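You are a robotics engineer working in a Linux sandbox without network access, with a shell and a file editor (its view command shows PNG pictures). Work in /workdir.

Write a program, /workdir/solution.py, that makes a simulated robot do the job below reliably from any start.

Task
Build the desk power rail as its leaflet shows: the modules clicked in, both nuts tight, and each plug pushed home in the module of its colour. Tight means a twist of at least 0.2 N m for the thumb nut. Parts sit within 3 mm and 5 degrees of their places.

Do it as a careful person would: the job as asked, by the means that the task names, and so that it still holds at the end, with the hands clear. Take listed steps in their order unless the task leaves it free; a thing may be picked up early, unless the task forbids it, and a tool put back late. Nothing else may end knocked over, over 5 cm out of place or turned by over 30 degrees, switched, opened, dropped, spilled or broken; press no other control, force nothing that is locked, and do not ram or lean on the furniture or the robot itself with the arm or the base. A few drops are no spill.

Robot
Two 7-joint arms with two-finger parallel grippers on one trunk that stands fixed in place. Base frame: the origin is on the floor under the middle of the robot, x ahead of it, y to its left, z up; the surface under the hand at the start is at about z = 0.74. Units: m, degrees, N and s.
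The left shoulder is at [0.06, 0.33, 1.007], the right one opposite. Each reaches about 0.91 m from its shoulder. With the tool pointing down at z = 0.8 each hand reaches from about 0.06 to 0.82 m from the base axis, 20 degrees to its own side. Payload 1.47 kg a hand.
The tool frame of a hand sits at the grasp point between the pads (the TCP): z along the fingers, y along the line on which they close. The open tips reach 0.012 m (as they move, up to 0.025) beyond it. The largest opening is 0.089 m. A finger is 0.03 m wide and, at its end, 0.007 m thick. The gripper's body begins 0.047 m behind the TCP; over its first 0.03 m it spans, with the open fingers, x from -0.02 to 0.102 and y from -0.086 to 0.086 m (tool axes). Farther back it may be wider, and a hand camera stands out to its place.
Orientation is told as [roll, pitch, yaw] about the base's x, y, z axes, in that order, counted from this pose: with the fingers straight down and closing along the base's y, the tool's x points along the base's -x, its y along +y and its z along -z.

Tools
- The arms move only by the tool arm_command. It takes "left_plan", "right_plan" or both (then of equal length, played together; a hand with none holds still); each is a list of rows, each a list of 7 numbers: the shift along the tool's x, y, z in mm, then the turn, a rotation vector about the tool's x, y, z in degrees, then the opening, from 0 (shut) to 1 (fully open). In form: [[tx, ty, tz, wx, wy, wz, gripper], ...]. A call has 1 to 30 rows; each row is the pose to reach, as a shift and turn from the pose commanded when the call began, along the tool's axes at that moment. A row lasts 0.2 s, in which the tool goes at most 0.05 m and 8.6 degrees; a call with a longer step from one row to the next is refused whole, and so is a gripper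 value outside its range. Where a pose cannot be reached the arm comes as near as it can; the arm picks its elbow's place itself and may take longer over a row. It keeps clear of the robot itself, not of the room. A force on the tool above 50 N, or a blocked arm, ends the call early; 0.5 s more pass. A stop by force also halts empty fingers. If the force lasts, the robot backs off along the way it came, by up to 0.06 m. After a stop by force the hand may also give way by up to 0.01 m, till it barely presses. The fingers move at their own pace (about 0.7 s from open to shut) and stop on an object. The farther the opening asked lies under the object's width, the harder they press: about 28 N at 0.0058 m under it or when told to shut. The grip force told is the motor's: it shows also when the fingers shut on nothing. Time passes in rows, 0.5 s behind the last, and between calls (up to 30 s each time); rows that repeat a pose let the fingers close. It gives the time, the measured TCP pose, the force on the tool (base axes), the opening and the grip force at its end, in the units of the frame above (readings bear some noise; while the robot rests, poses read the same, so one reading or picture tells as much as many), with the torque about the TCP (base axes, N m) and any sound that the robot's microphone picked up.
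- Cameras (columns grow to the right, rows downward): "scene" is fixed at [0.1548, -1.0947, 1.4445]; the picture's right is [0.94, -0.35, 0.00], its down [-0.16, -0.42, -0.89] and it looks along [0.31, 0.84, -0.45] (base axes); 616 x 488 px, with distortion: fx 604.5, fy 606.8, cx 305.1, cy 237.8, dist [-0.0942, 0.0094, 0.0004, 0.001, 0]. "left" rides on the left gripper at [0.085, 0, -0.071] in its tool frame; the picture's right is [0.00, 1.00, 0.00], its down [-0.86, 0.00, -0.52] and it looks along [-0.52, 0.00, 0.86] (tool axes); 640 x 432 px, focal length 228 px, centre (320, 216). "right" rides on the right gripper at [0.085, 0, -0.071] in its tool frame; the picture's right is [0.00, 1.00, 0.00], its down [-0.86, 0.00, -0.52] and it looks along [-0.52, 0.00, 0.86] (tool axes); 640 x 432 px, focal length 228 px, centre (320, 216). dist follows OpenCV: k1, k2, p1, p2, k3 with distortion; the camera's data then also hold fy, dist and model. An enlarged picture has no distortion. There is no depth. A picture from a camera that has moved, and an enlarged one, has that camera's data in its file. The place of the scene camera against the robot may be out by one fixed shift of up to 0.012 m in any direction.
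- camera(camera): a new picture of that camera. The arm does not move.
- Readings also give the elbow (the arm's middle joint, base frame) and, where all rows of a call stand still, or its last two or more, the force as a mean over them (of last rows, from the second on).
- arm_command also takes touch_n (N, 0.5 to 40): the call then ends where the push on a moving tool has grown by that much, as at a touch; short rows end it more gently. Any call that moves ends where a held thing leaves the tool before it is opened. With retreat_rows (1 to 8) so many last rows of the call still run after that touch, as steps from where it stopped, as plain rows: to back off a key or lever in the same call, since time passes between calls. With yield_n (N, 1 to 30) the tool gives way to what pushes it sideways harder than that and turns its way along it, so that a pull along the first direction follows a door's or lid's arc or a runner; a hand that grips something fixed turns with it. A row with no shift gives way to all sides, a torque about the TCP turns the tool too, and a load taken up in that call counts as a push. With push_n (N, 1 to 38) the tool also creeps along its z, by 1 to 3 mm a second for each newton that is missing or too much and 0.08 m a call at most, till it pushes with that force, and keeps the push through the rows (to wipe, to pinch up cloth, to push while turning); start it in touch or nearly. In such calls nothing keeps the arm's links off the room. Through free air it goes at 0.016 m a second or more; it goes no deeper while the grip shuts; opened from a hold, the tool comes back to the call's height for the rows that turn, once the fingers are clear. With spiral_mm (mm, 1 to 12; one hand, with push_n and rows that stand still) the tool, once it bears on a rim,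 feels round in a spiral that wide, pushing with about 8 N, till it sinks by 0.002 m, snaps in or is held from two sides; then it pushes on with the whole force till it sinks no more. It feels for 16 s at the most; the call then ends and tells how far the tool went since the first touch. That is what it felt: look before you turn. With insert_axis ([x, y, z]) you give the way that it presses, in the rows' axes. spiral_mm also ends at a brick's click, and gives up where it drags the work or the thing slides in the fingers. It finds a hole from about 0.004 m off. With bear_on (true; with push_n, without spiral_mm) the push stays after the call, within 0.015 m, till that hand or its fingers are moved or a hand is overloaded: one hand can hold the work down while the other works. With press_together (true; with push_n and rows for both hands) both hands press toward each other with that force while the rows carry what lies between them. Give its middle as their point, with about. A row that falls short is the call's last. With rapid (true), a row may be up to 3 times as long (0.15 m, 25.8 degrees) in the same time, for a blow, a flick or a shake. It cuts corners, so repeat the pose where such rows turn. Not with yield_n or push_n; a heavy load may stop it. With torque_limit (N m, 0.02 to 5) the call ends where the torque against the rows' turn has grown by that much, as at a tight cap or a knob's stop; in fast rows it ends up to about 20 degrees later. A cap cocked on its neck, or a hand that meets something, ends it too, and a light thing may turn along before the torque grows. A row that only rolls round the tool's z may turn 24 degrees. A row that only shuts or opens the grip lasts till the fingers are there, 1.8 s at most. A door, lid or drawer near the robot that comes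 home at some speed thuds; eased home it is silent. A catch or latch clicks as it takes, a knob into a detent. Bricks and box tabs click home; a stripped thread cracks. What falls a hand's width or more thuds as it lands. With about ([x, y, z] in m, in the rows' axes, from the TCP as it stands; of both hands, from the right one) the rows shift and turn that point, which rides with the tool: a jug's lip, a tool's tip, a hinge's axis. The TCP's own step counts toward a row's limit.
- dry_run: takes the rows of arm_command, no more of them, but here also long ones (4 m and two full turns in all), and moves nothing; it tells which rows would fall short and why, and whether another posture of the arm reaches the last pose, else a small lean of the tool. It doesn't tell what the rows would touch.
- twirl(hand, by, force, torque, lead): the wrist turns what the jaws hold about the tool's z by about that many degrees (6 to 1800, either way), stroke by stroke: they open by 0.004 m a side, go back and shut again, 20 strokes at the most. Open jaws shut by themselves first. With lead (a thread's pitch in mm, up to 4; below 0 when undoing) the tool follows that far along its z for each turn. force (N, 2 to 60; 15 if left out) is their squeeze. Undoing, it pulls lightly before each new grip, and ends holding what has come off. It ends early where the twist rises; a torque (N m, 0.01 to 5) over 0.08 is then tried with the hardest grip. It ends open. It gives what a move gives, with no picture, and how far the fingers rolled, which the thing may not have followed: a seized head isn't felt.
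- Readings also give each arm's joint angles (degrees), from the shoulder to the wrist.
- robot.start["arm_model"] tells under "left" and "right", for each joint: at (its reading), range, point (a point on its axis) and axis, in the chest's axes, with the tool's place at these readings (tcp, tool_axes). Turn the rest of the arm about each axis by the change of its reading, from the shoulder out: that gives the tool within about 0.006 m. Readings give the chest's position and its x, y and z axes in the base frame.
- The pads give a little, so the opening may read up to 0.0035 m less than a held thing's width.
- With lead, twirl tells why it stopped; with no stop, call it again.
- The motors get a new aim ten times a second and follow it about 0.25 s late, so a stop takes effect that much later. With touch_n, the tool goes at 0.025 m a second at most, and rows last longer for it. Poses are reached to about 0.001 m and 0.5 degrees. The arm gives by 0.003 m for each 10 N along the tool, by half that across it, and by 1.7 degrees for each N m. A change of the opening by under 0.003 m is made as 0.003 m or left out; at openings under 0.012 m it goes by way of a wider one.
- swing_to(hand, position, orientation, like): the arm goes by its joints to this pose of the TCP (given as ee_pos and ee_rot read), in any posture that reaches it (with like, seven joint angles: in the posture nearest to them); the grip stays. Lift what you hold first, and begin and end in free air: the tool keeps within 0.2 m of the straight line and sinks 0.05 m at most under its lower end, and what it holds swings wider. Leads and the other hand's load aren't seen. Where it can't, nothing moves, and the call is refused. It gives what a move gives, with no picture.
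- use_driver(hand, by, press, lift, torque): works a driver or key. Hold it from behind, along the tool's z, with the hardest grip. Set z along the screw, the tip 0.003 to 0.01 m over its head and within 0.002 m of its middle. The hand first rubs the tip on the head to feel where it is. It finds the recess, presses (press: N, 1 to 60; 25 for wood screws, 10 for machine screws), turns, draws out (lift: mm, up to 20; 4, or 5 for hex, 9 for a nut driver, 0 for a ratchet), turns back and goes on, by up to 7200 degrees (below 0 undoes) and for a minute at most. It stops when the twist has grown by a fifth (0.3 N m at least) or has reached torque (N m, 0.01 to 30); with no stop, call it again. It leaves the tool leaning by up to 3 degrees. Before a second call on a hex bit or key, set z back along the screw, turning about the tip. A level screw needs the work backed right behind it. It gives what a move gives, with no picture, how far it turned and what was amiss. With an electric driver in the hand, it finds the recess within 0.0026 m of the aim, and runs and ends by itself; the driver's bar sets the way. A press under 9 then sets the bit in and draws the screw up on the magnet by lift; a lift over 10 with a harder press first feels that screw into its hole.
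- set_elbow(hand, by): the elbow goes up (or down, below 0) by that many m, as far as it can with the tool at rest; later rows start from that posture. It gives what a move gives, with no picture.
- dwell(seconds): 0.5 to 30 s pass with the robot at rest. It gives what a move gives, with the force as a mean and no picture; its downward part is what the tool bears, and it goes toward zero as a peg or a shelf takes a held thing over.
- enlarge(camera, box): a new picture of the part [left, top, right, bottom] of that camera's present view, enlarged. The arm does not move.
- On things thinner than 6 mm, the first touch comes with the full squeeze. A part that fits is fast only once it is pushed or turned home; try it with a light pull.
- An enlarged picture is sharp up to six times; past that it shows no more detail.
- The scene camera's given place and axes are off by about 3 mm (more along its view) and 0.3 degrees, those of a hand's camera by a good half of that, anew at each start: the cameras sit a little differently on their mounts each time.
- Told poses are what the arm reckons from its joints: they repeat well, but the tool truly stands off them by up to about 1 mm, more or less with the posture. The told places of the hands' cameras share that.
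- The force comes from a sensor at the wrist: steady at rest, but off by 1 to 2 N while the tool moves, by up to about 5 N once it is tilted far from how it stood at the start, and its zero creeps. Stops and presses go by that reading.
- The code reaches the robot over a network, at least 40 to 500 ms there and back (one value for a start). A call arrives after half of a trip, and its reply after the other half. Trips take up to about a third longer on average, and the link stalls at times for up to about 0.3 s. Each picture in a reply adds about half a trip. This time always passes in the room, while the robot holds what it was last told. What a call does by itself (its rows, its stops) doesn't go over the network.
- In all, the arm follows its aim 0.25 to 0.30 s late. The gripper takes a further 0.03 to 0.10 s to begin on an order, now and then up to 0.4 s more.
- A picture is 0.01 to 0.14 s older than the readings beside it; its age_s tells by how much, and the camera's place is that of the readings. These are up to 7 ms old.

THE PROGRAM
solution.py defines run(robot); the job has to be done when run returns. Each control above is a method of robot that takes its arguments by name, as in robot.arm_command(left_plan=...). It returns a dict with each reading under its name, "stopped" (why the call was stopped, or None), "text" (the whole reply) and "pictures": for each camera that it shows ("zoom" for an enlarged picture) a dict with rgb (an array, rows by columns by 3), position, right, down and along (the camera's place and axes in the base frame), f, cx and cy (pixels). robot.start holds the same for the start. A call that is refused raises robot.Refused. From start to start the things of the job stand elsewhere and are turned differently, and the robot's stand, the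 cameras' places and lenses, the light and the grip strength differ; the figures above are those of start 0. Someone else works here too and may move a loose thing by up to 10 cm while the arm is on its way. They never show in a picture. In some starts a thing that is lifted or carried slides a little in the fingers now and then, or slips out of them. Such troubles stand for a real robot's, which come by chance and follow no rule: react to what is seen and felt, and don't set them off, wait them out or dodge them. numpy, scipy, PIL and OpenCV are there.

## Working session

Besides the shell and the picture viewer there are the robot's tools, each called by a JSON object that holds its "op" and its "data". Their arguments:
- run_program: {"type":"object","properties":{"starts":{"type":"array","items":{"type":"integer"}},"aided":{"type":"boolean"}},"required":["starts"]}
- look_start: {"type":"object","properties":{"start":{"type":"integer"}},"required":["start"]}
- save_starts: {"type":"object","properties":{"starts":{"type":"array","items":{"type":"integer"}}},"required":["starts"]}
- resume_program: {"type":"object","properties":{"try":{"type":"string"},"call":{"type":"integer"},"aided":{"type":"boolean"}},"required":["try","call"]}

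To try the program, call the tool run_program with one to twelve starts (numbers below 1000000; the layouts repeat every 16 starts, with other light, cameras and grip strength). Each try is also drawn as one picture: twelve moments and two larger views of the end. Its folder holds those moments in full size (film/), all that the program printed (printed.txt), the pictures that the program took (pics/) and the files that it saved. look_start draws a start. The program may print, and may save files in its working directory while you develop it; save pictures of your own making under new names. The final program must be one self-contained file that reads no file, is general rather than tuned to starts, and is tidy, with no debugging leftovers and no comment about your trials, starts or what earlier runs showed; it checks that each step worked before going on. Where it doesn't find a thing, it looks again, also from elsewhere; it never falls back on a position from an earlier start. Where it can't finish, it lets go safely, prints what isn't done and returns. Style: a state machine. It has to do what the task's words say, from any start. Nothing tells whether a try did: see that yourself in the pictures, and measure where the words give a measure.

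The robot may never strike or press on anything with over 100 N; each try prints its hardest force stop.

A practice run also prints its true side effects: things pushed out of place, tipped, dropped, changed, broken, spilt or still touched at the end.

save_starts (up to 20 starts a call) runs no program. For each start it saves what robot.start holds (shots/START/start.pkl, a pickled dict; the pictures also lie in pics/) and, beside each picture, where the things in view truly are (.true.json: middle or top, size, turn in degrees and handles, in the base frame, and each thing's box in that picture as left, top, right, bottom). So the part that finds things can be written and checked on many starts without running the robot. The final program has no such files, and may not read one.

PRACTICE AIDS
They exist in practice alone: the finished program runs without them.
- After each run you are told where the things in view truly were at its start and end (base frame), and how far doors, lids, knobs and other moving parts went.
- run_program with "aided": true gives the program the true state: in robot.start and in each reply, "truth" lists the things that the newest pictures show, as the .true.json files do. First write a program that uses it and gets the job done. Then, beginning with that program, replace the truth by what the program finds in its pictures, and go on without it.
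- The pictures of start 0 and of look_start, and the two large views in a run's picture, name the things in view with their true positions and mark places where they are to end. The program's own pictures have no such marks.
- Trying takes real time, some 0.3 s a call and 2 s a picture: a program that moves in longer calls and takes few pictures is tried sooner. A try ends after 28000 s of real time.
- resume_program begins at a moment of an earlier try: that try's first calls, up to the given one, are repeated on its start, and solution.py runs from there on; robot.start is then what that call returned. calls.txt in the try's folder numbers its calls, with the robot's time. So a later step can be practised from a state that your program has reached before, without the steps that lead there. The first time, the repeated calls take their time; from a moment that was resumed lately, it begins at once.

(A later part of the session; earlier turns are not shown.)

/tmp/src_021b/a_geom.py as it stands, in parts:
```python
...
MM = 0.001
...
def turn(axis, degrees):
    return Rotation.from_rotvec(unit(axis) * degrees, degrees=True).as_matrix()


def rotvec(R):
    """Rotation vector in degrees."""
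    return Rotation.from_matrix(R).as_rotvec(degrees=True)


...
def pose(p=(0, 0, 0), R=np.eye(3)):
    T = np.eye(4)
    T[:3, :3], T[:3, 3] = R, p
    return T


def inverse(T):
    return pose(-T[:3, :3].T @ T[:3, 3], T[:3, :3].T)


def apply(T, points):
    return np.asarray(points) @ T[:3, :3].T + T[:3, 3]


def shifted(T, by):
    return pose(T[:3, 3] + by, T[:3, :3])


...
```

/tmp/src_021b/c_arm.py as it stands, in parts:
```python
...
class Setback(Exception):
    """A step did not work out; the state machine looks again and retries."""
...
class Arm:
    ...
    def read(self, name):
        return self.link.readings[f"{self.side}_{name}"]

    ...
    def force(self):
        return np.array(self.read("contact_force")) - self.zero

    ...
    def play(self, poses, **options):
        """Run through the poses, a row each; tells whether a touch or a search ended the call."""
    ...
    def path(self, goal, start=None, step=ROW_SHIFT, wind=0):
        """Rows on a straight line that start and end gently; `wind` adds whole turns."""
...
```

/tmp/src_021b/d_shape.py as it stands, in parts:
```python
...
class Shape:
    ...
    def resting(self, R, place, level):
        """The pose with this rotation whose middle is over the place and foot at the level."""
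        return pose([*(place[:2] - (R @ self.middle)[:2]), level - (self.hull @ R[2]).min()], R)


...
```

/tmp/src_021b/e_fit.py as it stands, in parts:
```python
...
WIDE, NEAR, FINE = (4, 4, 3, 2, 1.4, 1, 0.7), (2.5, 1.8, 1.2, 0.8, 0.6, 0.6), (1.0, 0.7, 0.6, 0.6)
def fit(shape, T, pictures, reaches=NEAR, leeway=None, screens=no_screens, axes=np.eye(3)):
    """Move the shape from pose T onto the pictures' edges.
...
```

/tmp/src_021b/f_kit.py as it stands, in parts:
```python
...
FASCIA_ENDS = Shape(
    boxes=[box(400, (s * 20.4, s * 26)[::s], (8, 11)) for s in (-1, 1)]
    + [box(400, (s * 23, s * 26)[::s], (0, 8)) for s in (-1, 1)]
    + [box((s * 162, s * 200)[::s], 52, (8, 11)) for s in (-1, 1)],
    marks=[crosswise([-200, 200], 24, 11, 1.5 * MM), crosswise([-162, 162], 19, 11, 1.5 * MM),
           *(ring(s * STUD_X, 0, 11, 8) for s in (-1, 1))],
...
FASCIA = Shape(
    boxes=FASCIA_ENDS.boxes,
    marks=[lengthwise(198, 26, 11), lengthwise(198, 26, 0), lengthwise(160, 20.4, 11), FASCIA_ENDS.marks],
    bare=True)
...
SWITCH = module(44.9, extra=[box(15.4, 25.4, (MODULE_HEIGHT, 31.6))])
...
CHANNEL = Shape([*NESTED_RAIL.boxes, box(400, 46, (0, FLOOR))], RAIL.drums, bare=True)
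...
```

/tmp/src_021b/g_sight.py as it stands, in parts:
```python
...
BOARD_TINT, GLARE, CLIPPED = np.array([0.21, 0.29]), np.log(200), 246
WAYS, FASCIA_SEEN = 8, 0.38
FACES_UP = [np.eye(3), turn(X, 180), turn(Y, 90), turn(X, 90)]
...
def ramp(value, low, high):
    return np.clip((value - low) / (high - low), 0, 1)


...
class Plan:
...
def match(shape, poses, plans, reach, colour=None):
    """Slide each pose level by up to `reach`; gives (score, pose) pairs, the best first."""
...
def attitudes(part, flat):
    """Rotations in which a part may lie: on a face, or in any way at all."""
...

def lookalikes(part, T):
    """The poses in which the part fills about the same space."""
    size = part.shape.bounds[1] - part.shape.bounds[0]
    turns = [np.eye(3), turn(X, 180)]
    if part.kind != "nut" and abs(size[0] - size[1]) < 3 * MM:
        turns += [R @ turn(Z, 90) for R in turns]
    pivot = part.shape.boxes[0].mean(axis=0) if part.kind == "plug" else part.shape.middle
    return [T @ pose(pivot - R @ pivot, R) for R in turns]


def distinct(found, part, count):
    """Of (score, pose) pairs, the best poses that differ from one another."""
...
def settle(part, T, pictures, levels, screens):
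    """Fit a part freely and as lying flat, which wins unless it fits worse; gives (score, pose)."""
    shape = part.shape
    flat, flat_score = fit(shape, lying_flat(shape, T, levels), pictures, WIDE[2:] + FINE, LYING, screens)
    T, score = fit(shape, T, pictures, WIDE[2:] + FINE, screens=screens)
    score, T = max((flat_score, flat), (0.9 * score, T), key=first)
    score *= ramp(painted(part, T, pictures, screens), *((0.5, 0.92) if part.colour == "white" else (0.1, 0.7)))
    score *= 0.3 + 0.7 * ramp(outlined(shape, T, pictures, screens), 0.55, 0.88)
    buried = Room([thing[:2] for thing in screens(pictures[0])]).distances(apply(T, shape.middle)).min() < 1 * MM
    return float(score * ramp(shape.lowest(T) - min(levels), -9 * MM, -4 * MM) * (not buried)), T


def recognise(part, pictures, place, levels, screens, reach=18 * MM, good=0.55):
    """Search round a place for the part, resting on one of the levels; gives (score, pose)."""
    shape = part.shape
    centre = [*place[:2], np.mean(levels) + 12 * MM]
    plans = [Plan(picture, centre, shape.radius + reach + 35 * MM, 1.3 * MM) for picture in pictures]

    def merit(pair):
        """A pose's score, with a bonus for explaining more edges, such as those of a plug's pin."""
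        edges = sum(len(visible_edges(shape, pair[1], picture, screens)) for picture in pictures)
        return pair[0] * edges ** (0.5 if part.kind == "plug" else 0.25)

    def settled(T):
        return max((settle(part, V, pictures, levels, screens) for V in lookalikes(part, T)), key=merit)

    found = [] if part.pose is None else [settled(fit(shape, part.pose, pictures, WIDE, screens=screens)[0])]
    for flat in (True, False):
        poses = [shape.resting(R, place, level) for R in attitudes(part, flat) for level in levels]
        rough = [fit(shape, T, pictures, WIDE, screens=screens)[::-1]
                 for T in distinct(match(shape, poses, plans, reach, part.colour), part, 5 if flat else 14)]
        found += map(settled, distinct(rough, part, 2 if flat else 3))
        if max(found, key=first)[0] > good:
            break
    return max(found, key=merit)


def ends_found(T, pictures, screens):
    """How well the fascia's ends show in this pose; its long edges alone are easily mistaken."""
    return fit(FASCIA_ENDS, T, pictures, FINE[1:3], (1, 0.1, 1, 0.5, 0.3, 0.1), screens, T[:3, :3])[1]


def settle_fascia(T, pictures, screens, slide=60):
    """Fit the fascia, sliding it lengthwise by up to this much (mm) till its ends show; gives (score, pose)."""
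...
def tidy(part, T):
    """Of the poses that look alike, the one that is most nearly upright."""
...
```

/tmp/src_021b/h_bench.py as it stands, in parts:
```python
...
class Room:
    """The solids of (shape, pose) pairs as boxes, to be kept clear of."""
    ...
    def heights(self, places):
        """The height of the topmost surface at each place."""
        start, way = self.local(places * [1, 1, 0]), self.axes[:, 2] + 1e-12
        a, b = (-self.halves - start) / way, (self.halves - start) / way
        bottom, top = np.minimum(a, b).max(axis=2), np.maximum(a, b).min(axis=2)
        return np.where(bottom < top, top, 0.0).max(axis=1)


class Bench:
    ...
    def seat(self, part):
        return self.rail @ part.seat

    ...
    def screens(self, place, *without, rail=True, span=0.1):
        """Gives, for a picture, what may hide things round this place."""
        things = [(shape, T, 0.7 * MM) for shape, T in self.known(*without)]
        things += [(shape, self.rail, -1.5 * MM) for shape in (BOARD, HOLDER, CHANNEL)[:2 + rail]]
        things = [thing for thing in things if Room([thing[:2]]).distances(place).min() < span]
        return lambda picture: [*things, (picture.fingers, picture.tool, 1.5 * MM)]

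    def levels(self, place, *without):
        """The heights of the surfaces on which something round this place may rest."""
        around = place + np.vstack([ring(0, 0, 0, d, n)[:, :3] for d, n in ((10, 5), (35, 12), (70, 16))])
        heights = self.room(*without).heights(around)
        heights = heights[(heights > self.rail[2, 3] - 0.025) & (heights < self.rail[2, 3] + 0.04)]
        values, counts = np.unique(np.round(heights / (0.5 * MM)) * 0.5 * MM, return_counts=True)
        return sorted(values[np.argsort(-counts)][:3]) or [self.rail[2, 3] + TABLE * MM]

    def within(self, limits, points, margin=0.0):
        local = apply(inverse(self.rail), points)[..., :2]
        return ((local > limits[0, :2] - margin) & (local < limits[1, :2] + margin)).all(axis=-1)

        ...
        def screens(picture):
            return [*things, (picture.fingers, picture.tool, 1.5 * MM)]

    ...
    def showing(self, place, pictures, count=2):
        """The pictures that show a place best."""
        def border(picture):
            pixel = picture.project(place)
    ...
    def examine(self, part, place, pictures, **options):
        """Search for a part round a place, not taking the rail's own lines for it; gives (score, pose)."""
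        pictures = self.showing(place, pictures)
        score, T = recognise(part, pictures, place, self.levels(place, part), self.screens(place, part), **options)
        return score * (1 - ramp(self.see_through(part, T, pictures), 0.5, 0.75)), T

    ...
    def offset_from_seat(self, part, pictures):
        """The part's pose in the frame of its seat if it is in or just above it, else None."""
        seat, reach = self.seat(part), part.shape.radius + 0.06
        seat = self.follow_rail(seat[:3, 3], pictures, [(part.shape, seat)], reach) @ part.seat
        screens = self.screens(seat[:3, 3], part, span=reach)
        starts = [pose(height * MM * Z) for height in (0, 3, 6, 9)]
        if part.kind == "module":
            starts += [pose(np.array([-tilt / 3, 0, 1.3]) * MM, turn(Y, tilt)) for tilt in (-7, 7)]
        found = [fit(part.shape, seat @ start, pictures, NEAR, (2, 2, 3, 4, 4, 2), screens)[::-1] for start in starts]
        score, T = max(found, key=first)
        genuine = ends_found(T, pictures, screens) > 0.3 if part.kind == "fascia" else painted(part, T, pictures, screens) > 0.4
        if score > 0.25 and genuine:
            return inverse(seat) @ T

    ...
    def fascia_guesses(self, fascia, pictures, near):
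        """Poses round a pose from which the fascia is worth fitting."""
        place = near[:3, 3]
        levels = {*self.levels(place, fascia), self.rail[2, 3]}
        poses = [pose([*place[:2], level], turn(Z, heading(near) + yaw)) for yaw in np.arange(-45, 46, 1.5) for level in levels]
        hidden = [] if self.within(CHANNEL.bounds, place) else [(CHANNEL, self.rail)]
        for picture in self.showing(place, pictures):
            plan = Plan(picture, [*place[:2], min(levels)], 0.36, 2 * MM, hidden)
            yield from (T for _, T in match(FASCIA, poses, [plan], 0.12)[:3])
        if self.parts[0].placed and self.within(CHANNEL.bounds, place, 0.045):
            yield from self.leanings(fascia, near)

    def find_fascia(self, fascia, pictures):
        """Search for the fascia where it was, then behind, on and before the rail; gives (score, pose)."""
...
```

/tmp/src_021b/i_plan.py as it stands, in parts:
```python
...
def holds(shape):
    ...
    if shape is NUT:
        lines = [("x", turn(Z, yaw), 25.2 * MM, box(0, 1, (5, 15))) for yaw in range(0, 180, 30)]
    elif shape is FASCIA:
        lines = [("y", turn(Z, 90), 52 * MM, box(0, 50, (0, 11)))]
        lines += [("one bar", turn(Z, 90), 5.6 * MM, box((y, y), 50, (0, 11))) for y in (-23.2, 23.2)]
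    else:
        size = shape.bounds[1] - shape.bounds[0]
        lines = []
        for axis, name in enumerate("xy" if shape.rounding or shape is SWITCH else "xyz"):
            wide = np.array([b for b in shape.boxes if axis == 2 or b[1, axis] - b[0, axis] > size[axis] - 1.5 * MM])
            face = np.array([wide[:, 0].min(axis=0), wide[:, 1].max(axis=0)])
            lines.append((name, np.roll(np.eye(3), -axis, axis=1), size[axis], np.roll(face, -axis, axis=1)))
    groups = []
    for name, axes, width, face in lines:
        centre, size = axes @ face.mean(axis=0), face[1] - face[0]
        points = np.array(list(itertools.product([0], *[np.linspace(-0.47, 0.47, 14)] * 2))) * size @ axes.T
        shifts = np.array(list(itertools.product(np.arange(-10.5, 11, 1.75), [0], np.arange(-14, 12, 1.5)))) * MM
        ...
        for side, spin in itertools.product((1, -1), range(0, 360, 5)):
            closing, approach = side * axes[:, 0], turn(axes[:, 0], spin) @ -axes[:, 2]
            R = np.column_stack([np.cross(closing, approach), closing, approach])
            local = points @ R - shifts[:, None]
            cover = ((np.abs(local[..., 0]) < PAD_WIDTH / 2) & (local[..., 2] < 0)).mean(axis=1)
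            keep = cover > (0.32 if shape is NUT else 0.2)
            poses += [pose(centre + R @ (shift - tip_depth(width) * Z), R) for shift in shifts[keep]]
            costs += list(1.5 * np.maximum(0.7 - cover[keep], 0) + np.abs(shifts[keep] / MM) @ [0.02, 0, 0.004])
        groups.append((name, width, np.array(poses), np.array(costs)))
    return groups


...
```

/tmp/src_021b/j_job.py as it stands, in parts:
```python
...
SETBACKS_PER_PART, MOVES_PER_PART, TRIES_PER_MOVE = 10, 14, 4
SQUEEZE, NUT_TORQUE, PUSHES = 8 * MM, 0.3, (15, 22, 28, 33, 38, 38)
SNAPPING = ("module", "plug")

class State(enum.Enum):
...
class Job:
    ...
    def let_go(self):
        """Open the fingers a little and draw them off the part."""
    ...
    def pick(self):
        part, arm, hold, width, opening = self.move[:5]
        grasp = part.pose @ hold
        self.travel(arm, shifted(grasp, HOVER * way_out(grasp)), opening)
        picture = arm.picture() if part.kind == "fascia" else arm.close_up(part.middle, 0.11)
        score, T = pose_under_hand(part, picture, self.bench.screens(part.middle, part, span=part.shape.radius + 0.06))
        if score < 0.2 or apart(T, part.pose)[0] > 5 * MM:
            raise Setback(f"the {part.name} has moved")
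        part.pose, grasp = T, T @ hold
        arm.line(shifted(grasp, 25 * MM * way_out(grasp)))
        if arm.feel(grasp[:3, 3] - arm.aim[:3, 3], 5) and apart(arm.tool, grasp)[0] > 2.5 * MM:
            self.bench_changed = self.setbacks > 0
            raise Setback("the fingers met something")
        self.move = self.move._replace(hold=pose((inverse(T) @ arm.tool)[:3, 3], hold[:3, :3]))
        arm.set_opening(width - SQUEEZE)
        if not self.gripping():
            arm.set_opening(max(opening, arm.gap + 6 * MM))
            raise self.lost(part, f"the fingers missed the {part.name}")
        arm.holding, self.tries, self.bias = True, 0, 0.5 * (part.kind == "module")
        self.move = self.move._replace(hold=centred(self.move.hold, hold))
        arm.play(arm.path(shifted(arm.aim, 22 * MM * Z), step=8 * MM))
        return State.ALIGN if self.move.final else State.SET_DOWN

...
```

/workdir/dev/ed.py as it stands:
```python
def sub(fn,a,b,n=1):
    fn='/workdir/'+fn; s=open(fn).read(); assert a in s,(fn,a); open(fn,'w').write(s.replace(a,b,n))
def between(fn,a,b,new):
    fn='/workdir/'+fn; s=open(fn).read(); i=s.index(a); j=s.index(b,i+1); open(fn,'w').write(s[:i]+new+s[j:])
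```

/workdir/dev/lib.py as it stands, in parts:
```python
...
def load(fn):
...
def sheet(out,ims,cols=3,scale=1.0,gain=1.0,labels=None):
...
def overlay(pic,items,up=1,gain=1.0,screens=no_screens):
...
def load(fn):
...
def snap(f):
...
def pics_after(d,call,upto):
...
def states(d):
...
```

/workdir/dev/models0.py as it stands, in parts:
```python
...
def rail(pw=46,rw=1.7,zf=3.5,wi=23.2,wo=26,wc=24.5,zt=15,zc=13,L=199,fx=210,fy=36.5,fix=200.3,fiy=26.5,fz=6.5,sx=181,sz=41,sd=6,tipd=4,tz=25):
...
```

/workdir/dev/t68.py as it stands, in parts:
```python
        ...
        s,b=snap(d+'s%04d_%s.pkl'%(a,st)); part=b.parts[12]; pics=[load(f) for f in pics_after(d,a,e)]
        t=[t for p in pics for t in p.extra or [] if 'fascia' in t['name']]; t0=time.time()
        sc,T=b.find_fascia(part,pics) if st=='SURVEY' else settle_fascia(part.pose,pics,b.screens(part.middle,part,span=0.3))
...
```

```bash
cd /workdir && export OMP_NUM_THREADS=1 OPENBLAS_NUM_THREADS=1; python3 - <<'EOF'
exec(open('dev/ed.py').read())
sub('src/j_job.py','''        arm.play(arm.path(shifted(arm.aim, 22 * MM * Z), step=8 * MM))
        return State.ALIGN if''','''        for rise in (7, 15):
            arm.play(arm.path(shifted(arm.aim, rise * MM * Z), step=8 * MM))
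            if arm.force[2] < -HEAVIEST and self.bench.within(CHANNEL.bounds, part.middle):
                arm.play(arm.path(part.pose @ self.move.hold))
                self.let_go()
                part.delivered = True
                raise Setback(f"the {part.name} is caught in the rail")
        return State.ALIGN if''')
sub('src/j_job.py','''SQUEEZE, NUT_TORQUE, PUSHES = 8 * MM, 0.3, (15, 22, 28, 33, 38, 38)
''','''SQUEEZE, NUT_TORQUE = 8 * MM, 0.3
HEAVIEST, PUSHES = 2.8, (15, 22, 28, 33, 38, 38)
''')
sub('src/i_plan.py','''enumerate("xy" if shape.rounding or shape is SWITCH else "xyz")''','''enumerate("xy" if shape is SWITCH else "xyz")''')
sub('src/i_plan.py','''        groups.append((name, width, np.array(poses), np.array(costs)))''','''        by_its_pin = name == "z" and shape.rounding > 0
        groups.append((name, width, np.array(poses), np.array(costs) + 1.5 * by_its_pin))''')
sub('src/g_sight.py','''def lookalikes(part, T):''','''def seat_guesses(part):
    """Poses, in the frame of its seat, in which a part may sit that has gone all or part of the way in."""
    poses = [pose(height * MM * Z) for height in (0, 3, 6, 9)]
    if part.kind == "module":
        poses += [pose(np.array([-tilt / 3, 0, 1.3]) * MM, turn(Y, tilt)) for tilt in (-7, 7)]
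    if part.kind == "plug":
        poses += [pose(-2 * MM * Z, turn(axis, tilt)) @ pose(-part.shape.bounds[0, 2] * Z)
                  for axis in (X, Y) for tilt in (-16, -8, 8, 16)]
    return poses


def lookalikes(part, T):''')
sub('src/g_sight.py','def recognise(part, pictures, place, levels, screens, reach','def recognise(part, pictures, place, levels, screens, guesses, reach')
sub('src/g_sight.py','''    found = [] if part.pose is None else [settled(fit(shape, part.pose, pictures, WIDE, screens=screens)[0])]
    for flat in (True, False):
        poses = [shape.resting(R, place, level) for R in attitudes(part, flat) for level in levels]
        rough = [fit(shape, T, pictures, WIDE, screens=screens)[::-1]
                 for T in distinct(match(shape, poses, plans, reach, part.colour), part, 5 if flat else 14)]
        found += map(settled, distinct(rough, part, 2 if flat else 3))
''','''    found = refined(guesses, 2)
    for flat in (True, False):
        poses = [shape.resting(R, place, level) for R in attitudes(part, flat) for level in levels]
        found += refined(distinct(match(shape, poses, plans, reach, part.colour), part, 5 if flat else 14), 2 if flat else 3)
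''')
sub('src/g_sight.py','''    def settled(T):
        return max((settle(part, V, pictures, levels, screens) for V in lookalikes(part, T)), key=merit)
''','''    def refined(poses, count):
        rough = [fit(shape, T, pictures, WIDE, screens=screens)[::-1] for T in poses]
        return [max((settle(part, V, pictures, levels, screens) for V in lookalikes(part, T)), key=merit)
                for T in distinct(rough, part, count)]
''')
sub('src/g_sight.py','''    buried = Room(''','''    if part.kind == "plug" and T[2, 2] < -0.7:
        score *= 0.75
    buried = Room(''')
sub('src/h_bench.py','''        pictures = self.showing(place, pictures)
        score, T = recognise(part, pictures, place, self.levels(place, part), self.screens(place, part), **options)
''','''        pictures, seat = self.showing(place, pictures), self.seat(part)
        guesses = [] if part.pose is None else [part.pose]
        if part.kind == "plug" and np.linalg.norm((place - seat[:3, 3])[:2]) < 35 * MM:
            guesses += [seat @ T for T in seat_guesses(part)]
        score, T = recognise(part, pictures, place, self.levels(place, part), self.screens(place, part), guesses, **options)
''')
between('src/h_bench.py','''        starts = [pose(height * MM * Z) for height in (0, 3, 6, 9)]''','''        score, T = max(found''','''        found = [fit(part.shape, seat @ start, pictures, NEAR, (2, 2, 3, 4, 4, 2), screens)[::-1] for start in seat_guesses(part)]
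''')
EOF
python3 dev/t62.py 021_start60@1027 021_start60@1057; python3 dev/t63.py 021_start128@931
```

```text
021_start128 936 network tester
   left transfer w41 lean 0>0 [385.  23. 746.] z [-0. -1.  0.] hold [-21.2  -5.2   8.6] 5.5s
   left final w15 lean 60>30 [530. -40. 790.] z [0. 0. 1.] hold [-23.3   0.   33.9] 0.4s
```

View /workdir/view/show.png

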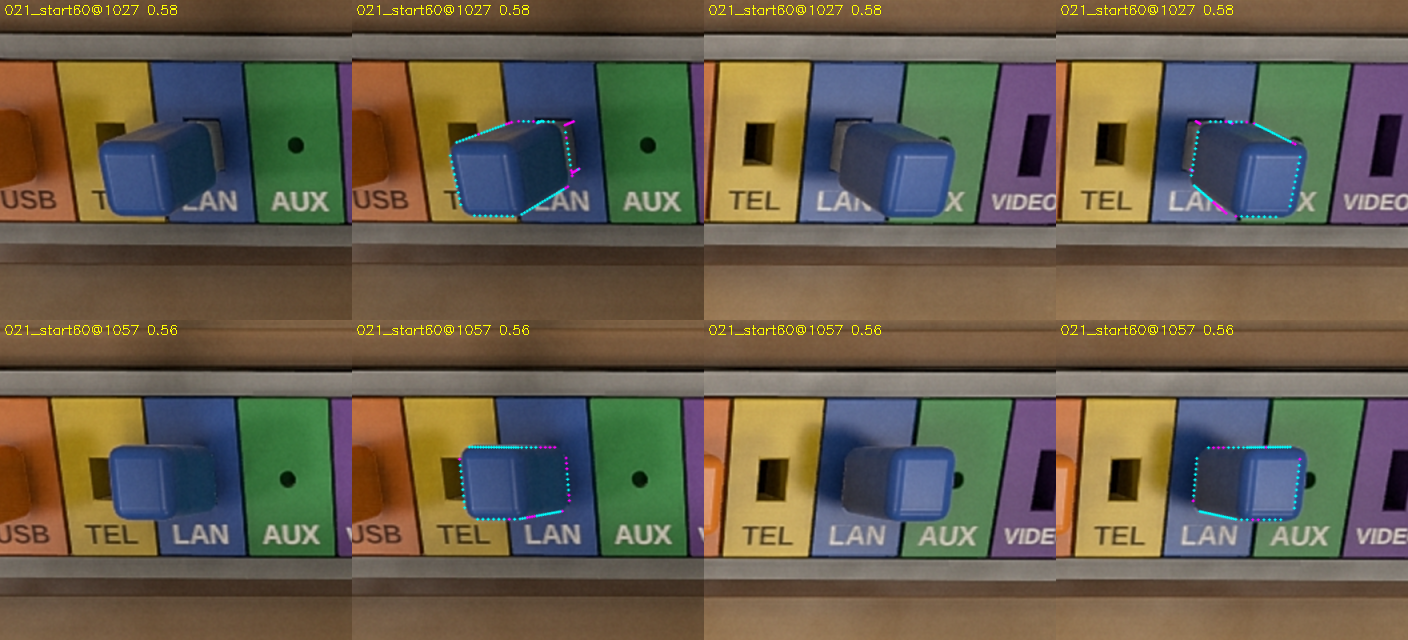

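```bash
cd /workdir && export OMP_NUM_THREADS=1 OPENBLAS_NUM_THREADS=1; python3 - <<'EOF'
exec(open('dev/ed.py').read())
between('src/g_sight.py','def settle_fascia(','def tidy(','''def settle_fascia(T, pictures, screens, slide=60):
    """Fit the fascia, sliding it lengthwise by up to this much (mm) till its ends show; gives (score, pose)."""
    room, found = Room([thing[:2] for thing in screens(pictures[0])[:-1]]), []
    for along in sorted(range(-slide, slide + 1, 6), key=abs):
        fitted, score = fit(FASCIA, T @ pose(along * MM * X), pictures, WIDE + FINE, screens=screens)
        ends = apply(fitted, FASCIA_ENDS.marks[:, :3])
        buried = (room.heights(ends) > ends[:, 2] + 4 * MM).mean()
        found.append((min(score, ends_found(fitted, pictures, screens)) * (1 - ramp(buried, 0.1, 0.3)), fitted))
        if found[-1][0] > FASCIA_SEEN:
            break
    return max(found, key=first)


''')
EOF
(timeout 560 python3 dev/t68.py '02?' 0/2 > /tmp/o0 2>&1 &  timeout 560 python3 dev/t68.py '02?' 1/2 > /tmp/o1 2>&1; wait); cat /tmp/o0 /tmp/o1 | sort
```

```text
020_start48 S 658 0.53 [-0.4  0.3  1.7] 1 0 2s
020_start49 S 512 0.62 [ 0.8 -0.7  0.2] 0 0 2s
020_start53 S 626 0.54 [ 0.   0.7 -0. ] 8 9 9s
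020_start61 S 570 0.61 [ 0.7 -0.2 -0.3] 46 45 9s
021_start128 S 639 0.30 [  1.6  -0.6 -19. ] 5 6 62s
021_start130 S 700 0.66 [-0.4 -0.1 -2.2] 6 0 9s
021_start178 S 585 0.58 [-0.4 -0.9 -1.8] 1 0 2s
021_start48 S 569 0.55 [-0.2  1.7  0.8] 1 0 2s
021_start48 S 635 0.53 [-0.1  0.5 -1.1] 40 39 22s
021_start53 S 576 0.48 [-0.3 -1.   0.5] 19 19 9s
021_start61 S 657 0.60 [ 0.1 -0.5 -0.9] 40 39 22s
021_start61 S 708 0.40 [255.  -51.7  39.5] 3 0 23s
021_start61 S 725 0.39 [252.1 -53.6  45.4] 1 0 22s
021_start61 S 753 0.40 [254.8 -52.9  43.3] 2 0 23s
021_start61 S 783 0.43 [255.2 -52.7  47.7] 2 0 22s
021_start61 S 810 0.41 [251.5 -52.3  43.4] 2 0 19s
021_start61 S 840 0.62 [-1.3  0.8 -2.6] 1 0 38s
021_start61 S 873 0.43 [252.1 -52.6  49.2] 2 0 21s
```

```bash
cd /workdir && export OMP_NUM_THREADS=1 OPENBLAS_NUM_THREADS=1; cat > dev/t72.py <<'EOF'
exec(open('/workdir/dev/lib.py').read())
ims=[];lab=[]
for arg in sys.argv[1:]:
    r,a=arg.split('@'); a=int(a); d='/workdir/runs/%s/'%r
    e=[x[3] for x in states(d) if x[2]==a and x[0]=='SURVEY'][0]
    s,b=snap(d+'s%04d_SURVEY.pkl'%a); part=b.parts[12]; pics=[load(f) for f in pics_after(d,a,e)]
    sc,T=b.find_fascia(part,pics); scr=b.screens(T[:3,3],part,span=0.3)
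    o=inverse(b.rail)@T; print(arg,sc,(o[:3,3]/MM).round(1),rotvec(o[:3,:3]).round(1),'fit',fit(FASCIA,T,pics,FINE,screens=scr)[1],'ends',ends_found(T,pics,scr),[t for p in pics for t in p.extra or [] if 'fascia' in t['name']][:1])
    for p in (pics[0],pics[4]):
        ims.append(overlay(p,[(FASCIA,T)],1,screens=scr)); lab.append(arg+' %.2f'%sc)
sheet('show',ims,cols=2,labels=lab)
EOF
python3 dev/t72.py 021_start128@639 021_start61@783
```

```text
021_start128@639 0.29967356394855077 [ 1.6 64.6 23.1] [  3.9  -3.4 -41.6] fit 0.29511967799324934 ends 0.4009798631159347 [{'name': 'rail fascia', 'centre': [0.594, 0.064, 0.805], 'size': [0.4, 0.052, 0.011], 'yaw': -131.0, 'tilt': 6, 'foot_top_z': [0.784, 0.826]}]
021_start61@783 0.4263767366179875 [-1.   2.8 29.5] [-1.1  2.1 -0.3] fit 0.42605590138795346 ends 0.43590082364816174 [{'name': 'rail fascia', 'centre': [0.278, 0.018, 0.745], 'size': [0.4, 0.052, 0.011], 'yaw': -90.0, 'tilt': 0, 'foot_top_z': [0.74, 0.751]}]
```

View /workdir/view/show.png

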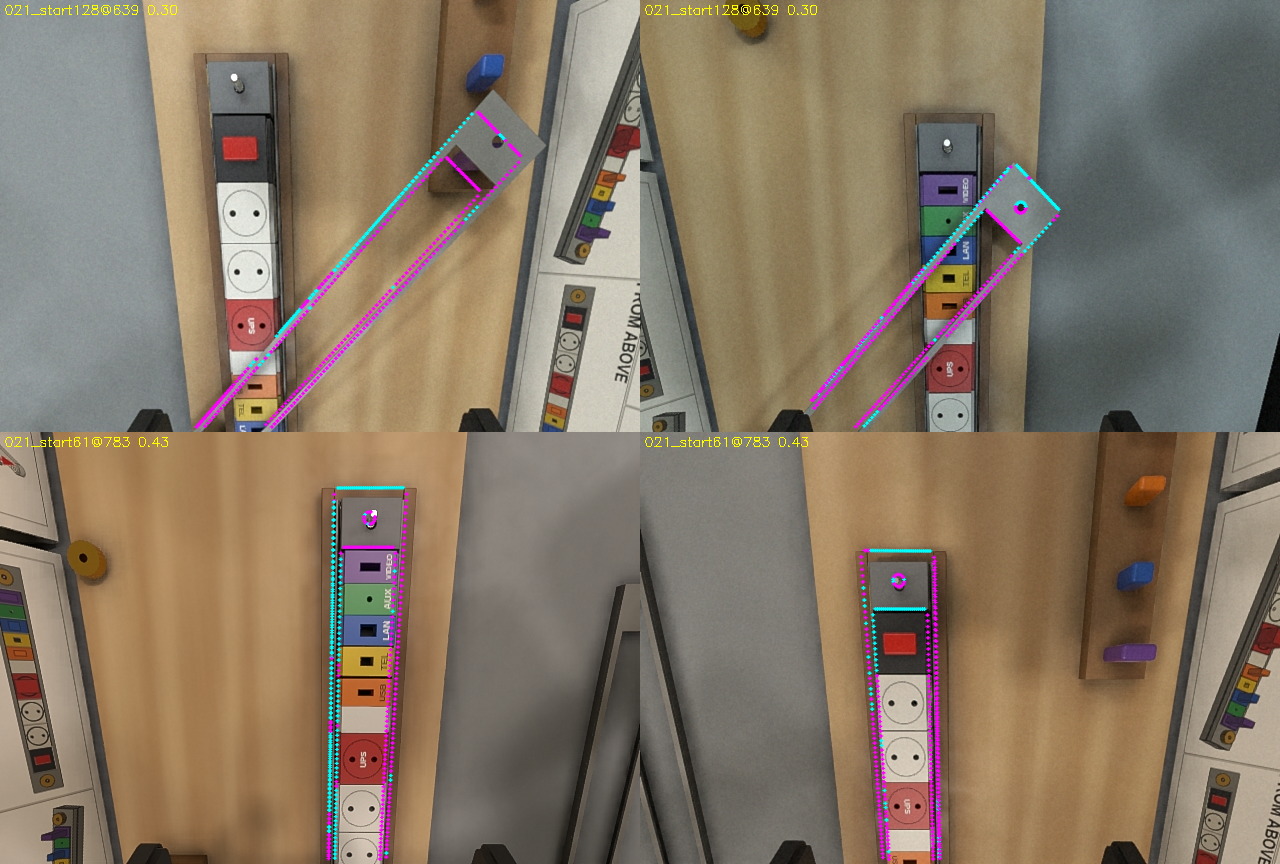

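```bash
cd /workdir && export OMP_NUM_THREADS=1 OPENBLAS_NUM_THREADS=1; python3 - <<'EOF'
exec(open('dev/ed.py').read())
sub('src/g_sight.py','WAYS, FASCIA_SEEN = 8, 0.38','WAYS, FASCIA_SEEN = 8, 0.48')
sub('src/h_bench.py','''        levels = {*self.levels(place, fascia), self.rail[2, 3]}
''','''        levels = {*self.levels(place, fascia), self.rail[2, 3], self.rail[2, 3] + 40 * MM * self.parts[0].placed}
''')
EOF
(timeout 570 python3 dev/t68.py '02?' 0/2 > /tmp/o0 2>&1 &  timeout 570 python3 dev/t68.py '02?' 1/2 > /tmp/o1 2>&1; wait); cat /tmp/o0 /tmp/o1 | sort
```

```text
020_start48 S 658 0.53 [-0.4  0.3  1.7] 1 0 2s
020_start49 S 512 0.62 [ 0.8 -0.7  0.2] 0 0 2s
020_start53 S 626 0.54 [ 0.   0.7 -0. ] 8 9 9s
020_start61 S 570 0.61 [ 0.7 -0.2 -0.3] 46 45 9s
021_start128 S 639 0.54 [ 0.1 -0.2 -0.2] 6 6 27s
021_start130 S 700 0.66 [-0.4 -0.1 -2.2] 6 0 9s
021_start178 S 585 0.58 [-0.4 -0.9 -1.8] 1 0 2s
021_start48 S 569 0.55 [-0.2  1.7  0.8] 1 0 2s
021_start48 S 635 0.53 [-0.1  0.5 -1.1] 40 39 24s
021_start53 S 576 0.48 [-0.3 -1.   0.5] 19 19 9s
021_start61 S 657 0.60 [ 0.1 -0.5 -0.9] 40 39 25s
021_start61 S 708 0.68 [ 0.2  1.1 -1.4] 0 0 44s
021_start61 S 725 0.44 [-5.   1.5 -8.2] 3 0 47s
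021_start61 S 753 0.50 [ 7.5  1.  -0.5] 2 0 45s
021_start61 S 783 0.62 [ -6.7  -0.4 -10. ] 2 0 46s
021_start61 S 810 0.64 [ 0.8  1.  -0.9] 1 0 49s
021_start61 S 840 0.62 [-1.3  0.8 -2.6] 1 0 45s
021_start61 S 873 0.49 [ 7.   1.  -1.3] 2 0 43s
```

```bash
cd /workdir && export OMP_NUM_THREADS=1 OPENBLAS_NUM_THREADS=1; (timeout 570 python3 dev/t68.py '0[12]?' 0/2 locate > /tmp/o0 2>&1 &  timeout 570 python3 dev/t68.py '0[12]?' 1/2 locate > /tmp/o1 2>&1; wait); cat /tmp/o0 /tmp/o1 | sort
```

```text
012_start32 L 1085 0.47 [-0.8  0.1 -0.2] 0 0 2s
012_start33 L 658 0.53 [-0.5 -0.1 -0.2] 0 0 0s
012_start34 L 614 0.50 [-0.3  0.1 -0.3] 0 0 0s
012_start37 L 1489 0.54 [-0.4 -0.7 -0.9] 0 0 0s
014_start35 L 555 0.47 [-0.1 -0.1 -0.2] 0 0 2s
014_start36 L 560 0.53 [ 0.1  0.4 -0.6] 0 0 0s
014_start38 L 532 0.56 [ 0.2 -0.3 -0.9] 0 0 0s
014_start39 L 548 0.61 [-0.2 -0.4 -1.2] 0 0 0s
014_start41 L 533 0.45 [ 0.5 -1.4  0.7] 1 0 2s
014_start43 L 626 0.53 [-0.1  0.1 -0.7] 0 0 0s
014_start45 L 576 0.66 [-0.6 -0.1 -0.8] 0 0 0s
014_start47 L 498 0.52 [ 0.   0.5 -0.5] 0 0 0s
015_start55 L 586 0.58 [-0.3 -0.2 -1.1] 0 0 0s
015_start56 L 531 0.63 [ 0.6  0.  -0.3] 0 0 0s
015_start58 L 554 0.56 [-0.   0.3 -0.3] 0 0 0s
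015_start59 L 603 0.74 [ 0.1 -0.1 -0.6] 0 0 0s
015_start62 L 602 0.71 [-0.4  0.2 -0.7] 0 0 0s
015_start63 L 529 0.64 [-0.   0.4  0. ] 0 0 0s
020_start48 L 636 0.45 [-0.2  0.3 -1.9] 1 0 2s
020_start48 L 676 0.44 [-0.   0.7 -1.4] 1 0 2s
020_start49 L 491 0.54 [ 0.1 -0.3 -0.6] 0 0 0s
020_start49 L 530 0.50 [0.5 0.1 0.4] 1 0 0s
020_start50 L 562 0.48 [0.  1.1 0.2] 0 0 2s
020_start53 L 604 0.52 [ 0.1  0.7 -0.2] 0 0 0s
020_start53 L 644 0.35 [ 5.6  0.2 -2.4] 9 9 2s
020_start53 L 655 0.35 [ 5.6  0.3 -2.2] 9 9 2s
020_start53 L 666 0.33 [ 5.7  0.1 -2.3] 9 9 2s
020_start53 L 677 0.30 [ 5.6  0.4 -2.3] 9 9 2s
020_start53 L 688 0.29 [ 5.5  0.2 -1.5] 10 9 2s
020_start53 L 699 0.34 [ 5.6  0.3 -2.1] 9 9 2s
020_start53 L 710 0.36 [ 5.3  0.5 -1.9] 9 9 2s
020_start53 L 721 0.28 [ 5.3  0.3 -1.9] 9 9 2s
020_start53 L 732 0.25 [ 5.5 -0.2 -2.4] 9 9 2s
020_start57 L 547 0.55 [ 0.2  1.5 -0.7] 1 0 0s
020_start60 L 623 0.72 [ 0.  -0.1 -0.5] 0 0 0s
020_start61 L 549 0.53 [ 0.3 -0.3  0.2] 0 0 0s
020_start61 L 589 0.04 [ -0.7 -39.3 -23.7] 9 45 2s
020_start61 L 599 0.14 [ -1.   -2.5 -24.3] 4 45 2s
020_start61 L 610 0.05 [ -1.7 -38.  -24.2] 5 45 2s
020_start61 L 621 0.16 [ -1.   -1.3 -28.3] 1 45 2s
020_start61 L 632 0.07 [ -0.7   0.3 -23.6] 8 45 2s
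020_start61 L 643 0.06 [ -3.3 -40.  -21.3] 3 45 2s
020_start61 L 654 0.04 [ -3.2  38.2 -17.2] 11 45 2s
020_start61 L 665 0.00 [ -1.4 -14.1 -28. ] 2 45 2s
020_start61 L 676 0.15 [ -1.6  -0.8 -19.1] 9 45 2s
021_start128 L 614 0.68 [ 0.1 -0.  -0.4] 0 0 0s
021_start128 L 657 0.25 [  2.2  -2.3 -17.5] 8 6 2s
021_start130 L 631 0.49 [-0.3 -0.7 -0.2] 0 0 0s
021_start130 L 663 0.55 [-0.7 -0.3 -0.1] 7 8 0s
021_start178 L 563 0.42 [-0.7 -0.9 -0.2] 0 0 2s
021_start178 L 604 0.40 [-0.3 -0.7 -0.9] 1 0 2s
021_start48 L 1041 0.48 [-1.4 -0.1 -1.1] 0 0 2s
021_start48 L 1157 0.66 [-1.6 -0.3 -1. ] 0 0 0s
021_start48 L 547 0.43 [-0.1 -1.   1.1] 1 0 2s
021_start48 L 587 0.44 [ 0.  -0.1 -1.3] 1 0 2s
021_start48 L 616 0.20 [-16.3  -0.6  -2. ] 2 39 2s
021_start48 L 654 0.51 [ 0.3  0.  -1.5] 38 39 1s
021_start48 L 676 0.67 [-0.2  0.  -0.5] 0 0 0s
021_start48 L 802 0.59 [-0.6 -0.8  1.2] 1 0 1s
021_start48 L 927 0.48 [-0.7  1.4  0.1] 0 0 0s
021_start53 L 554 0.53 [ 0.   0.5 -0.3] 0 0 0s
021_start53 L 594 0.47 [ 0.1  0.3 -1.2] 19 19 2s
021_start53 L 616 0.49 [-0.  -0.5  0.6] 1 0 0s
021_start60 L 682 0.67 [ 0.2 -0.2 -0.6] 0 0 0s
021_start61 L 605 0.53 [ 0.3 -0.3 -0.1] 0 0 0s
021_start61 L 637 0.16 [-14.7 -49.1   1.4] 1 39 2s
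021_start61 L 676 0.03 [ 40.7 -38.6 -26.1] 21 39 2s
021_start61 L 696 0.03 [45.5 -8.9 -2.7] 1 0 2s
021_start61 L 742 0.02 [471.   -3.3  20.2] 23 0 2s
021_start61 L 773 0.03 [483.4 -41.6   1. ] 12 0 2s
021_start61 L 800 0.05 [498.4 -58.7  11.2] 39 0 2s
021_start61 L 830 0.00 [479.9  97.9   5.5] 22 0 2s
021_start61 L 863 0.02 [470.8  52.4  16.8] 23 0 2s
```

```bash
cd /workdir && export OMP_NUM_THREADS=1 OPENBLAS_NUM_THREADS=1; (timeout 570 python3 dev/t68.py '0[12]?' 0/2 first > /tmp/o0 2>&1 &  timeout 570 python3 dev/t68.py '0[12]?' 1/2 first > /tmp/o1 2>&1; wait); cat /tmp/o0 /tmp/o1 | sort
```

```text
         ~~~~~~~~~~~~~^^^^^^^^^^^
         ~~~~~~~~~~~~~^^^^^^^^^^^
       ~~~^^^^^^^^^^^^^^^^^^
       ~~~^^^^^^^^^^^^^^^^^^
    if max(found, key=first)[0] < FASCIA_SEEN:
    if max(found, key=first)[0] < FASCIA_SEEN:
    sc,T=b.find_fascia(part,pics) if st=='SURVEY' else settle_fascia(part.pose,pics,b.screens(part.middle,part,span=0.3))
    sc,T=b.find_fascia(part,pics) if st=='SURVEY' else settle_fascia(part.pose,pics,b.screens(part.middle,part,span=0.3))
  File "/workdir/dev/t68.py", line 14, in <module>
  File "/workdir/dev/t68.py", line 14, in <module>
  File "/workdir/src/h_bench.py", line 274, in find_fascia
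  File "/workdir/src/h_bench.py", line 274, in find_fascia
010_start32 S 20 0.76 [-0.8 -1.2 -1.2] 0 0 1s
Traceback (most recent call last):
Traceback (most recent call last):
ValueError: max() iterable argument is empty
ValueError: max() iterable argument is empty
```

```bash
cd /workdir && export OMP_NUM_THREADS=1 OPENBLAS_NUM_THREADS=1; ls runs/010_start33 | head -5; sed -i 's/^        t=\[t for p in pics/        if not pics: continue\n        t=[t for p in pics/' dev/t68.py; (timeout 570 python3 dev/t68.py '0[12]?' 0/2 first > /tmp/o0 2>&1 &  timeout 570 python3 dev/t68.py '0[12]?' 1/2 first > /tmp/o1 2>&1; wait); cat /tmp/o0 /tmp/o1 | sort
```

```text
calls.txt
film.png
log.txt
p0004.pkl
p0005.pkl
010_start32 S 20 0.76 [-0.8 -1.2 -1.2] 0 0 1s
010_start34 S 20 0.71 [ 0.7  0.4 -1. ] 2 0 2s
010_start37 S 20 0.74 [-1.3 -2.1 -0.4] 0 0 1s
012_start32 S 20 0.54 [-0.1 -0.2 -2.4] 1 0 2s
012_start33 S 20 0.72 [-0.3 -0.8 -0.6] 2 0 2s
012_start34 S 20 0.66 [ 0.9  0.5 -1.5] 2 0 2s
012_start37 S 21 0.69 [-1.  -2.1 -1.1] 0 0 1s
012_start37 S 38 0.47 [ 0.1 -1.5 -3.8] 4 0 23s
014_start35 S 20 0.78 [ 0.   0.6 -1. ] 1 0 2s
014_start36 S 20 0.72 [ 0.2  0.3 -0.4] 2 0 2s
014_start38 S 21 0.52 [-0.   0.8 -2.4] 1 0 2s
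014_start39 S 20 0.51 [-0.6 -1.8  1.1] 1 0 2s
014_start40 S 21 0.59 [ 0.2 -0.4 -0.5] 1 0 2s
014_start41 S 20 0.69 [ 0.2 -0.5 -1.9] 1 0 2s
014_start42 S 20 0.60 [0.3 0.  0.4] 1 0 2s
014_start43 S 21 0.78 [-0.5  0.  -1.1] 1 0 2s
014_start44 S 20 0.74 [ 0.9 -0.6 -0. ] 1 0 2s
014_start45 S 21 0.59 [-0.6 -0.2 -0.9] 1 0 2s
014_start46 S 20 0.63 [-0.1  0.8 -2.1] 2 0 2s
014_start47 S 21 0.54 [-0.6  0.1 -0.1] 1 0 2s
015_start55 S 20 0.53 [ 0.9  0.9 -3.1] 1 0 1s
015_start56 S 20 0.74 [0.4 0.4 0.3] 1 0 2s
015_start58 S 20 0.78 [ 0.3 -0.6 -1.1] 1 0 1s
015_start59 S 20 0.53 [ 0.3 -1.1 -0.6] 1 0 2s
015_start60 S 21 0.76 [ 0.9 -0.2 -1.6] 0 0 1s
015_start62 S 20 0.69 [-0.   0.6 -0.5] 1 0 2s
015_start63 S 20 0.75 [ 0.1 -0.3 -0.6] 1 0 2s
020_start48 S 20 0.52 [-0.5  1.4  0.3] 1 0 2s
020_start49 S 20 0.65 [ 0.6 -0.5 -0.6] 0 0 2s
020_start50 S 20 0.55 [-0.6 -0.  -1.3] 1 0 2s
020_start53 S 20 0.53 [-0.8 -1.5  2.3] 1 0 2s
020_start57 S 20 0.48 [ 1.4  1.1 -3.7] 1 0 2s
020_start60 S 20 0.75 [ 0.7  0.1 -1.1] 0 0 1s
020_start61 S 20 0.78 [ 0.8  0.  -0.8] 1 0 2s
021_start128 S 20 0.53 [-0.1 -0.8  0.5] 1 0 2s
021_start130 S 20 0.76 [ 0.6  0.4 -1.9] 1 0 2s
021_start178 S 21 0.56 [-0.6  0.2 -2. ] 1 0 2s
021_start48 S 20 0.50 [ 0.1  0.1 -2.3] 1 0 2s
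021_start53 S 20 0.53 [-0.6 -1.4  2.2] 1 0 2s
021_start60 S 20 0.71 [ 0.7 -0.  -1.8] 0 0 2s
021_start61 S 20 0.76 [ 0.7 -0.1 -0.7] 1 0 2s
```

```bash
cd /workdir && export OMP_NUM_THREADS=1 OPENBLAS_NUM_THREADS=1; (timeout 570 python3 dev/t61.py '020' > /tmp/o0 2>&1 &  timeout 570 python3 dev/t61.py '021' > /tmp/o1 2>&1; wait); cat /tmp/o0 /tmp/o1 | cut -c1-170; cat dev/x_drop.py dev/build.py; df -h /workdir | tail -1
```

```text
020_start48 884 usb stick 0.53 tilt 90 None ['0.53*247=2.11', '0.59*144=2.06']
020_start48 1016 video stick 0.55 tilt 0 None ['0.55*241=2.15', '0.24*368=1.07']
020_start49 752 usb stick 0.27 tilt 11 None ['0.27*126=0.91', '0.07*312=0.28']
020_start49 783 usb stick 0.53 tilt 90 None ['0.53*293=2.18', '0.26*290=1.09']
020_start49 799 usb stick 0.34 tilt 90 None ['0.34*286=1.38', '0.22*286=0.91']
020_start50 854 network tester 0.55 tilt 90 None ['0.55*345=2.39', '0.35*343=1.49', '0.38*339=1.65', '0.26*321=1.10']
020_start50 870 network tester 0.59 tilt 90 None ['0.59*344=2.54', '0.22*328=0.94', '0.40*339=1.73', '0.18*340=0.76']
020_start57 757 usb stick 0.26 tilt 11 None ['0.26*124=0.86', '0.07*312=0.28']
020_start57 787 usb stick 0.54 tilt 57 None ['0.54*224=2.10', '0.31*310=1.31']
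020_start60 828 usb stick 0.50 tilt 101 None ['0.50*310=2.12', '0.33*248=1.29']
020_start60 844 usb stick 0.56 tilt 90 None ['0.56*312=2.35', '0.34*289=1.39']
021_start128 868 usb stick 0.51 tilt 90 None ['0.51*273=2.05', '0.42*228=1.64']
021_start128 931 network tester 0.60 tilt 90 None ['0.60*359=2.63', '0.34*356=1.46', '0.52*360=2.28', '0.29*342=1.25']
021_start130 969 network tester 0.61 tilt 86 None ['0.61*322=2.57', '0.28*326=1.21', '0.44*302=1.83', '0.25*332=1.07']
021_start178 822 red charger 0.46 tilt 90 (array([ 0.3,  0. , -1.5]), 90) ['0.46*382=2.04', '0.30*381=1.31']
021_start178 838 red charger 0.54 tilt 90 (array([ 0.1, -0.5, -1.5]), 90) ['0.54*382=2.39', '0.38*378=1.68']
021_start178 940 network tester 0.54 tilt 12 None ['0.53*186=1.97', '0.25*376=1.11', '0.33*209=1.27', '0.18*376=0.78']
021_start48 1423 usb stick 0.53 tilt 0 None ['0.53*191=1.98', '0.31*299=1.28']
021_start48 1523 video stick 0.66 tilt 0 None ['0.66*242=2.61', '0.26*368=1.14']
021_start53 822 usb stick 0.48 tilt 1 None ['0.48*191=1.78', '0.27*291=1.12']
021_start53 838 usb stick 0.36 tilt 90 None ['0.36*272=1.47', '0.26*264=1.06']
021_start53 936 video stick 0.55 tilt 90 None ['0.55*372=2.40', '0.41*365=1.81']
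021_start60 929 usb stick 0.49 tilt 97 None ['0.49*312=2.07', '0.29*248=1.13']
021_start60 945 usb stick 0.50 tilt 90 None ['0.50*269=2.02', '0.29*269=1.18']
021_start60 1027 network tester 0.58 tilt 8 None ['0.58*177=2.11', '0.28*376=1.24', '0.36*192=1.35', '0.23*376=1.00']
021_start60 1091 network tester 0.49 tilt 18 None ['0.49*223=1.91', '0.23*376=1.03', '0.38*195=1.42', '0.18*376=0.77']
021_start60 1116 network tester 0.57 tilt 0 None ['0.57*220=2.18', '0.25*376=1.11', '0.36*219=1.38', '0.15*379=0.65']
021_start60 1193 network tester 0.39 tilt 1 None ['0.39*232=1.53', '0.17*356=0.74', '0.31*233=1.23', '0.15*376=0.64']
021_start60 1280 network tester 0.35 tilt 19 None ['0.29*224=1.12', '0.25*358=1.08', '0.29*224=1.13', '0.16*338=0.70']
021_start60 1290 network tester 0.25 tilt 90 None ['0.27*325=1.13', '0.15*328=0.65', '0.16*306=0.68', '0.17*333=0.73']

# practice of the recovery: let chosen parts fall once on their way
_al = Job.align
def _align(self):
    if 'drops' not in _S:
        _S['rng'] = rng = np.random.default_rng(int(abs(self.link.robot.start['left_ee_pos'][1]) * 1e4))
        _S['drops'] = set(rng.choice(['red charger', 'usb stick', 'network tester', 'video stick'], 2, replace=False)) | ({'fascia'} if rng.random() < 0.55 else set())
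        say('  drops', _S['drops'])
    if self.part.name in _S['drops']:
        _S['drops'].discard(self.part.name); arm = self.arm
        rows = self.planner.route(arm, shifted(self.move.goal @ self.move.hold, (FITTINGS[self.part.kind].entry + 16) * MM * Z), self.move)
        arm.play(rows[:1 + int(_S['rng'].random() * len(rows))])
        arm.holding = False; arm.set_opening(self.move.width + 10 * MM); arm.play([arm.aim] * 2); arm.set_opening(self.move.width - SQUEEZE); arm.holding = True
        say('  !!SETBACK ALIGN', self.part.name, 'INJECTED DROP')
        raise Dropped('injected')
    return _al(self)
Job.align = _align
import glob,sys,pickle,base64
src=''.join(open(f).read() for f in sorted(glob.glob('/workdir/src/[a-j]_*.py')))
if 'final' not in sys.argv:
    w=open('/workdir/dev/wrap.py').read()
    for a in sys.argv[1:]:
        if a.endswith('.pkl'):
            s=pickle.load(open(a,'rb')); n=int(a.split('start')[1].split('/')[0])%16
            st=pickle.load(open(f'/workdir/shots/{n}/start.pkl','rb')); st={k:v for k,v in st.items() if k not in('pictures','truth')}
            w=w.replace('RESUME = None','RESUME = %r'%base64.b64encode(pickle.dumps((s,st))).decode()); print('resume at call',s['calls'],s['state'])
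        elif a.endswith('.py'): w+=open(a).read()
    src+=w
open('/workdir/solution.py','w').write(src)
compile(src,'solution.py','exec')
/dev/vda        252G  6.9G   75G   9% /
```

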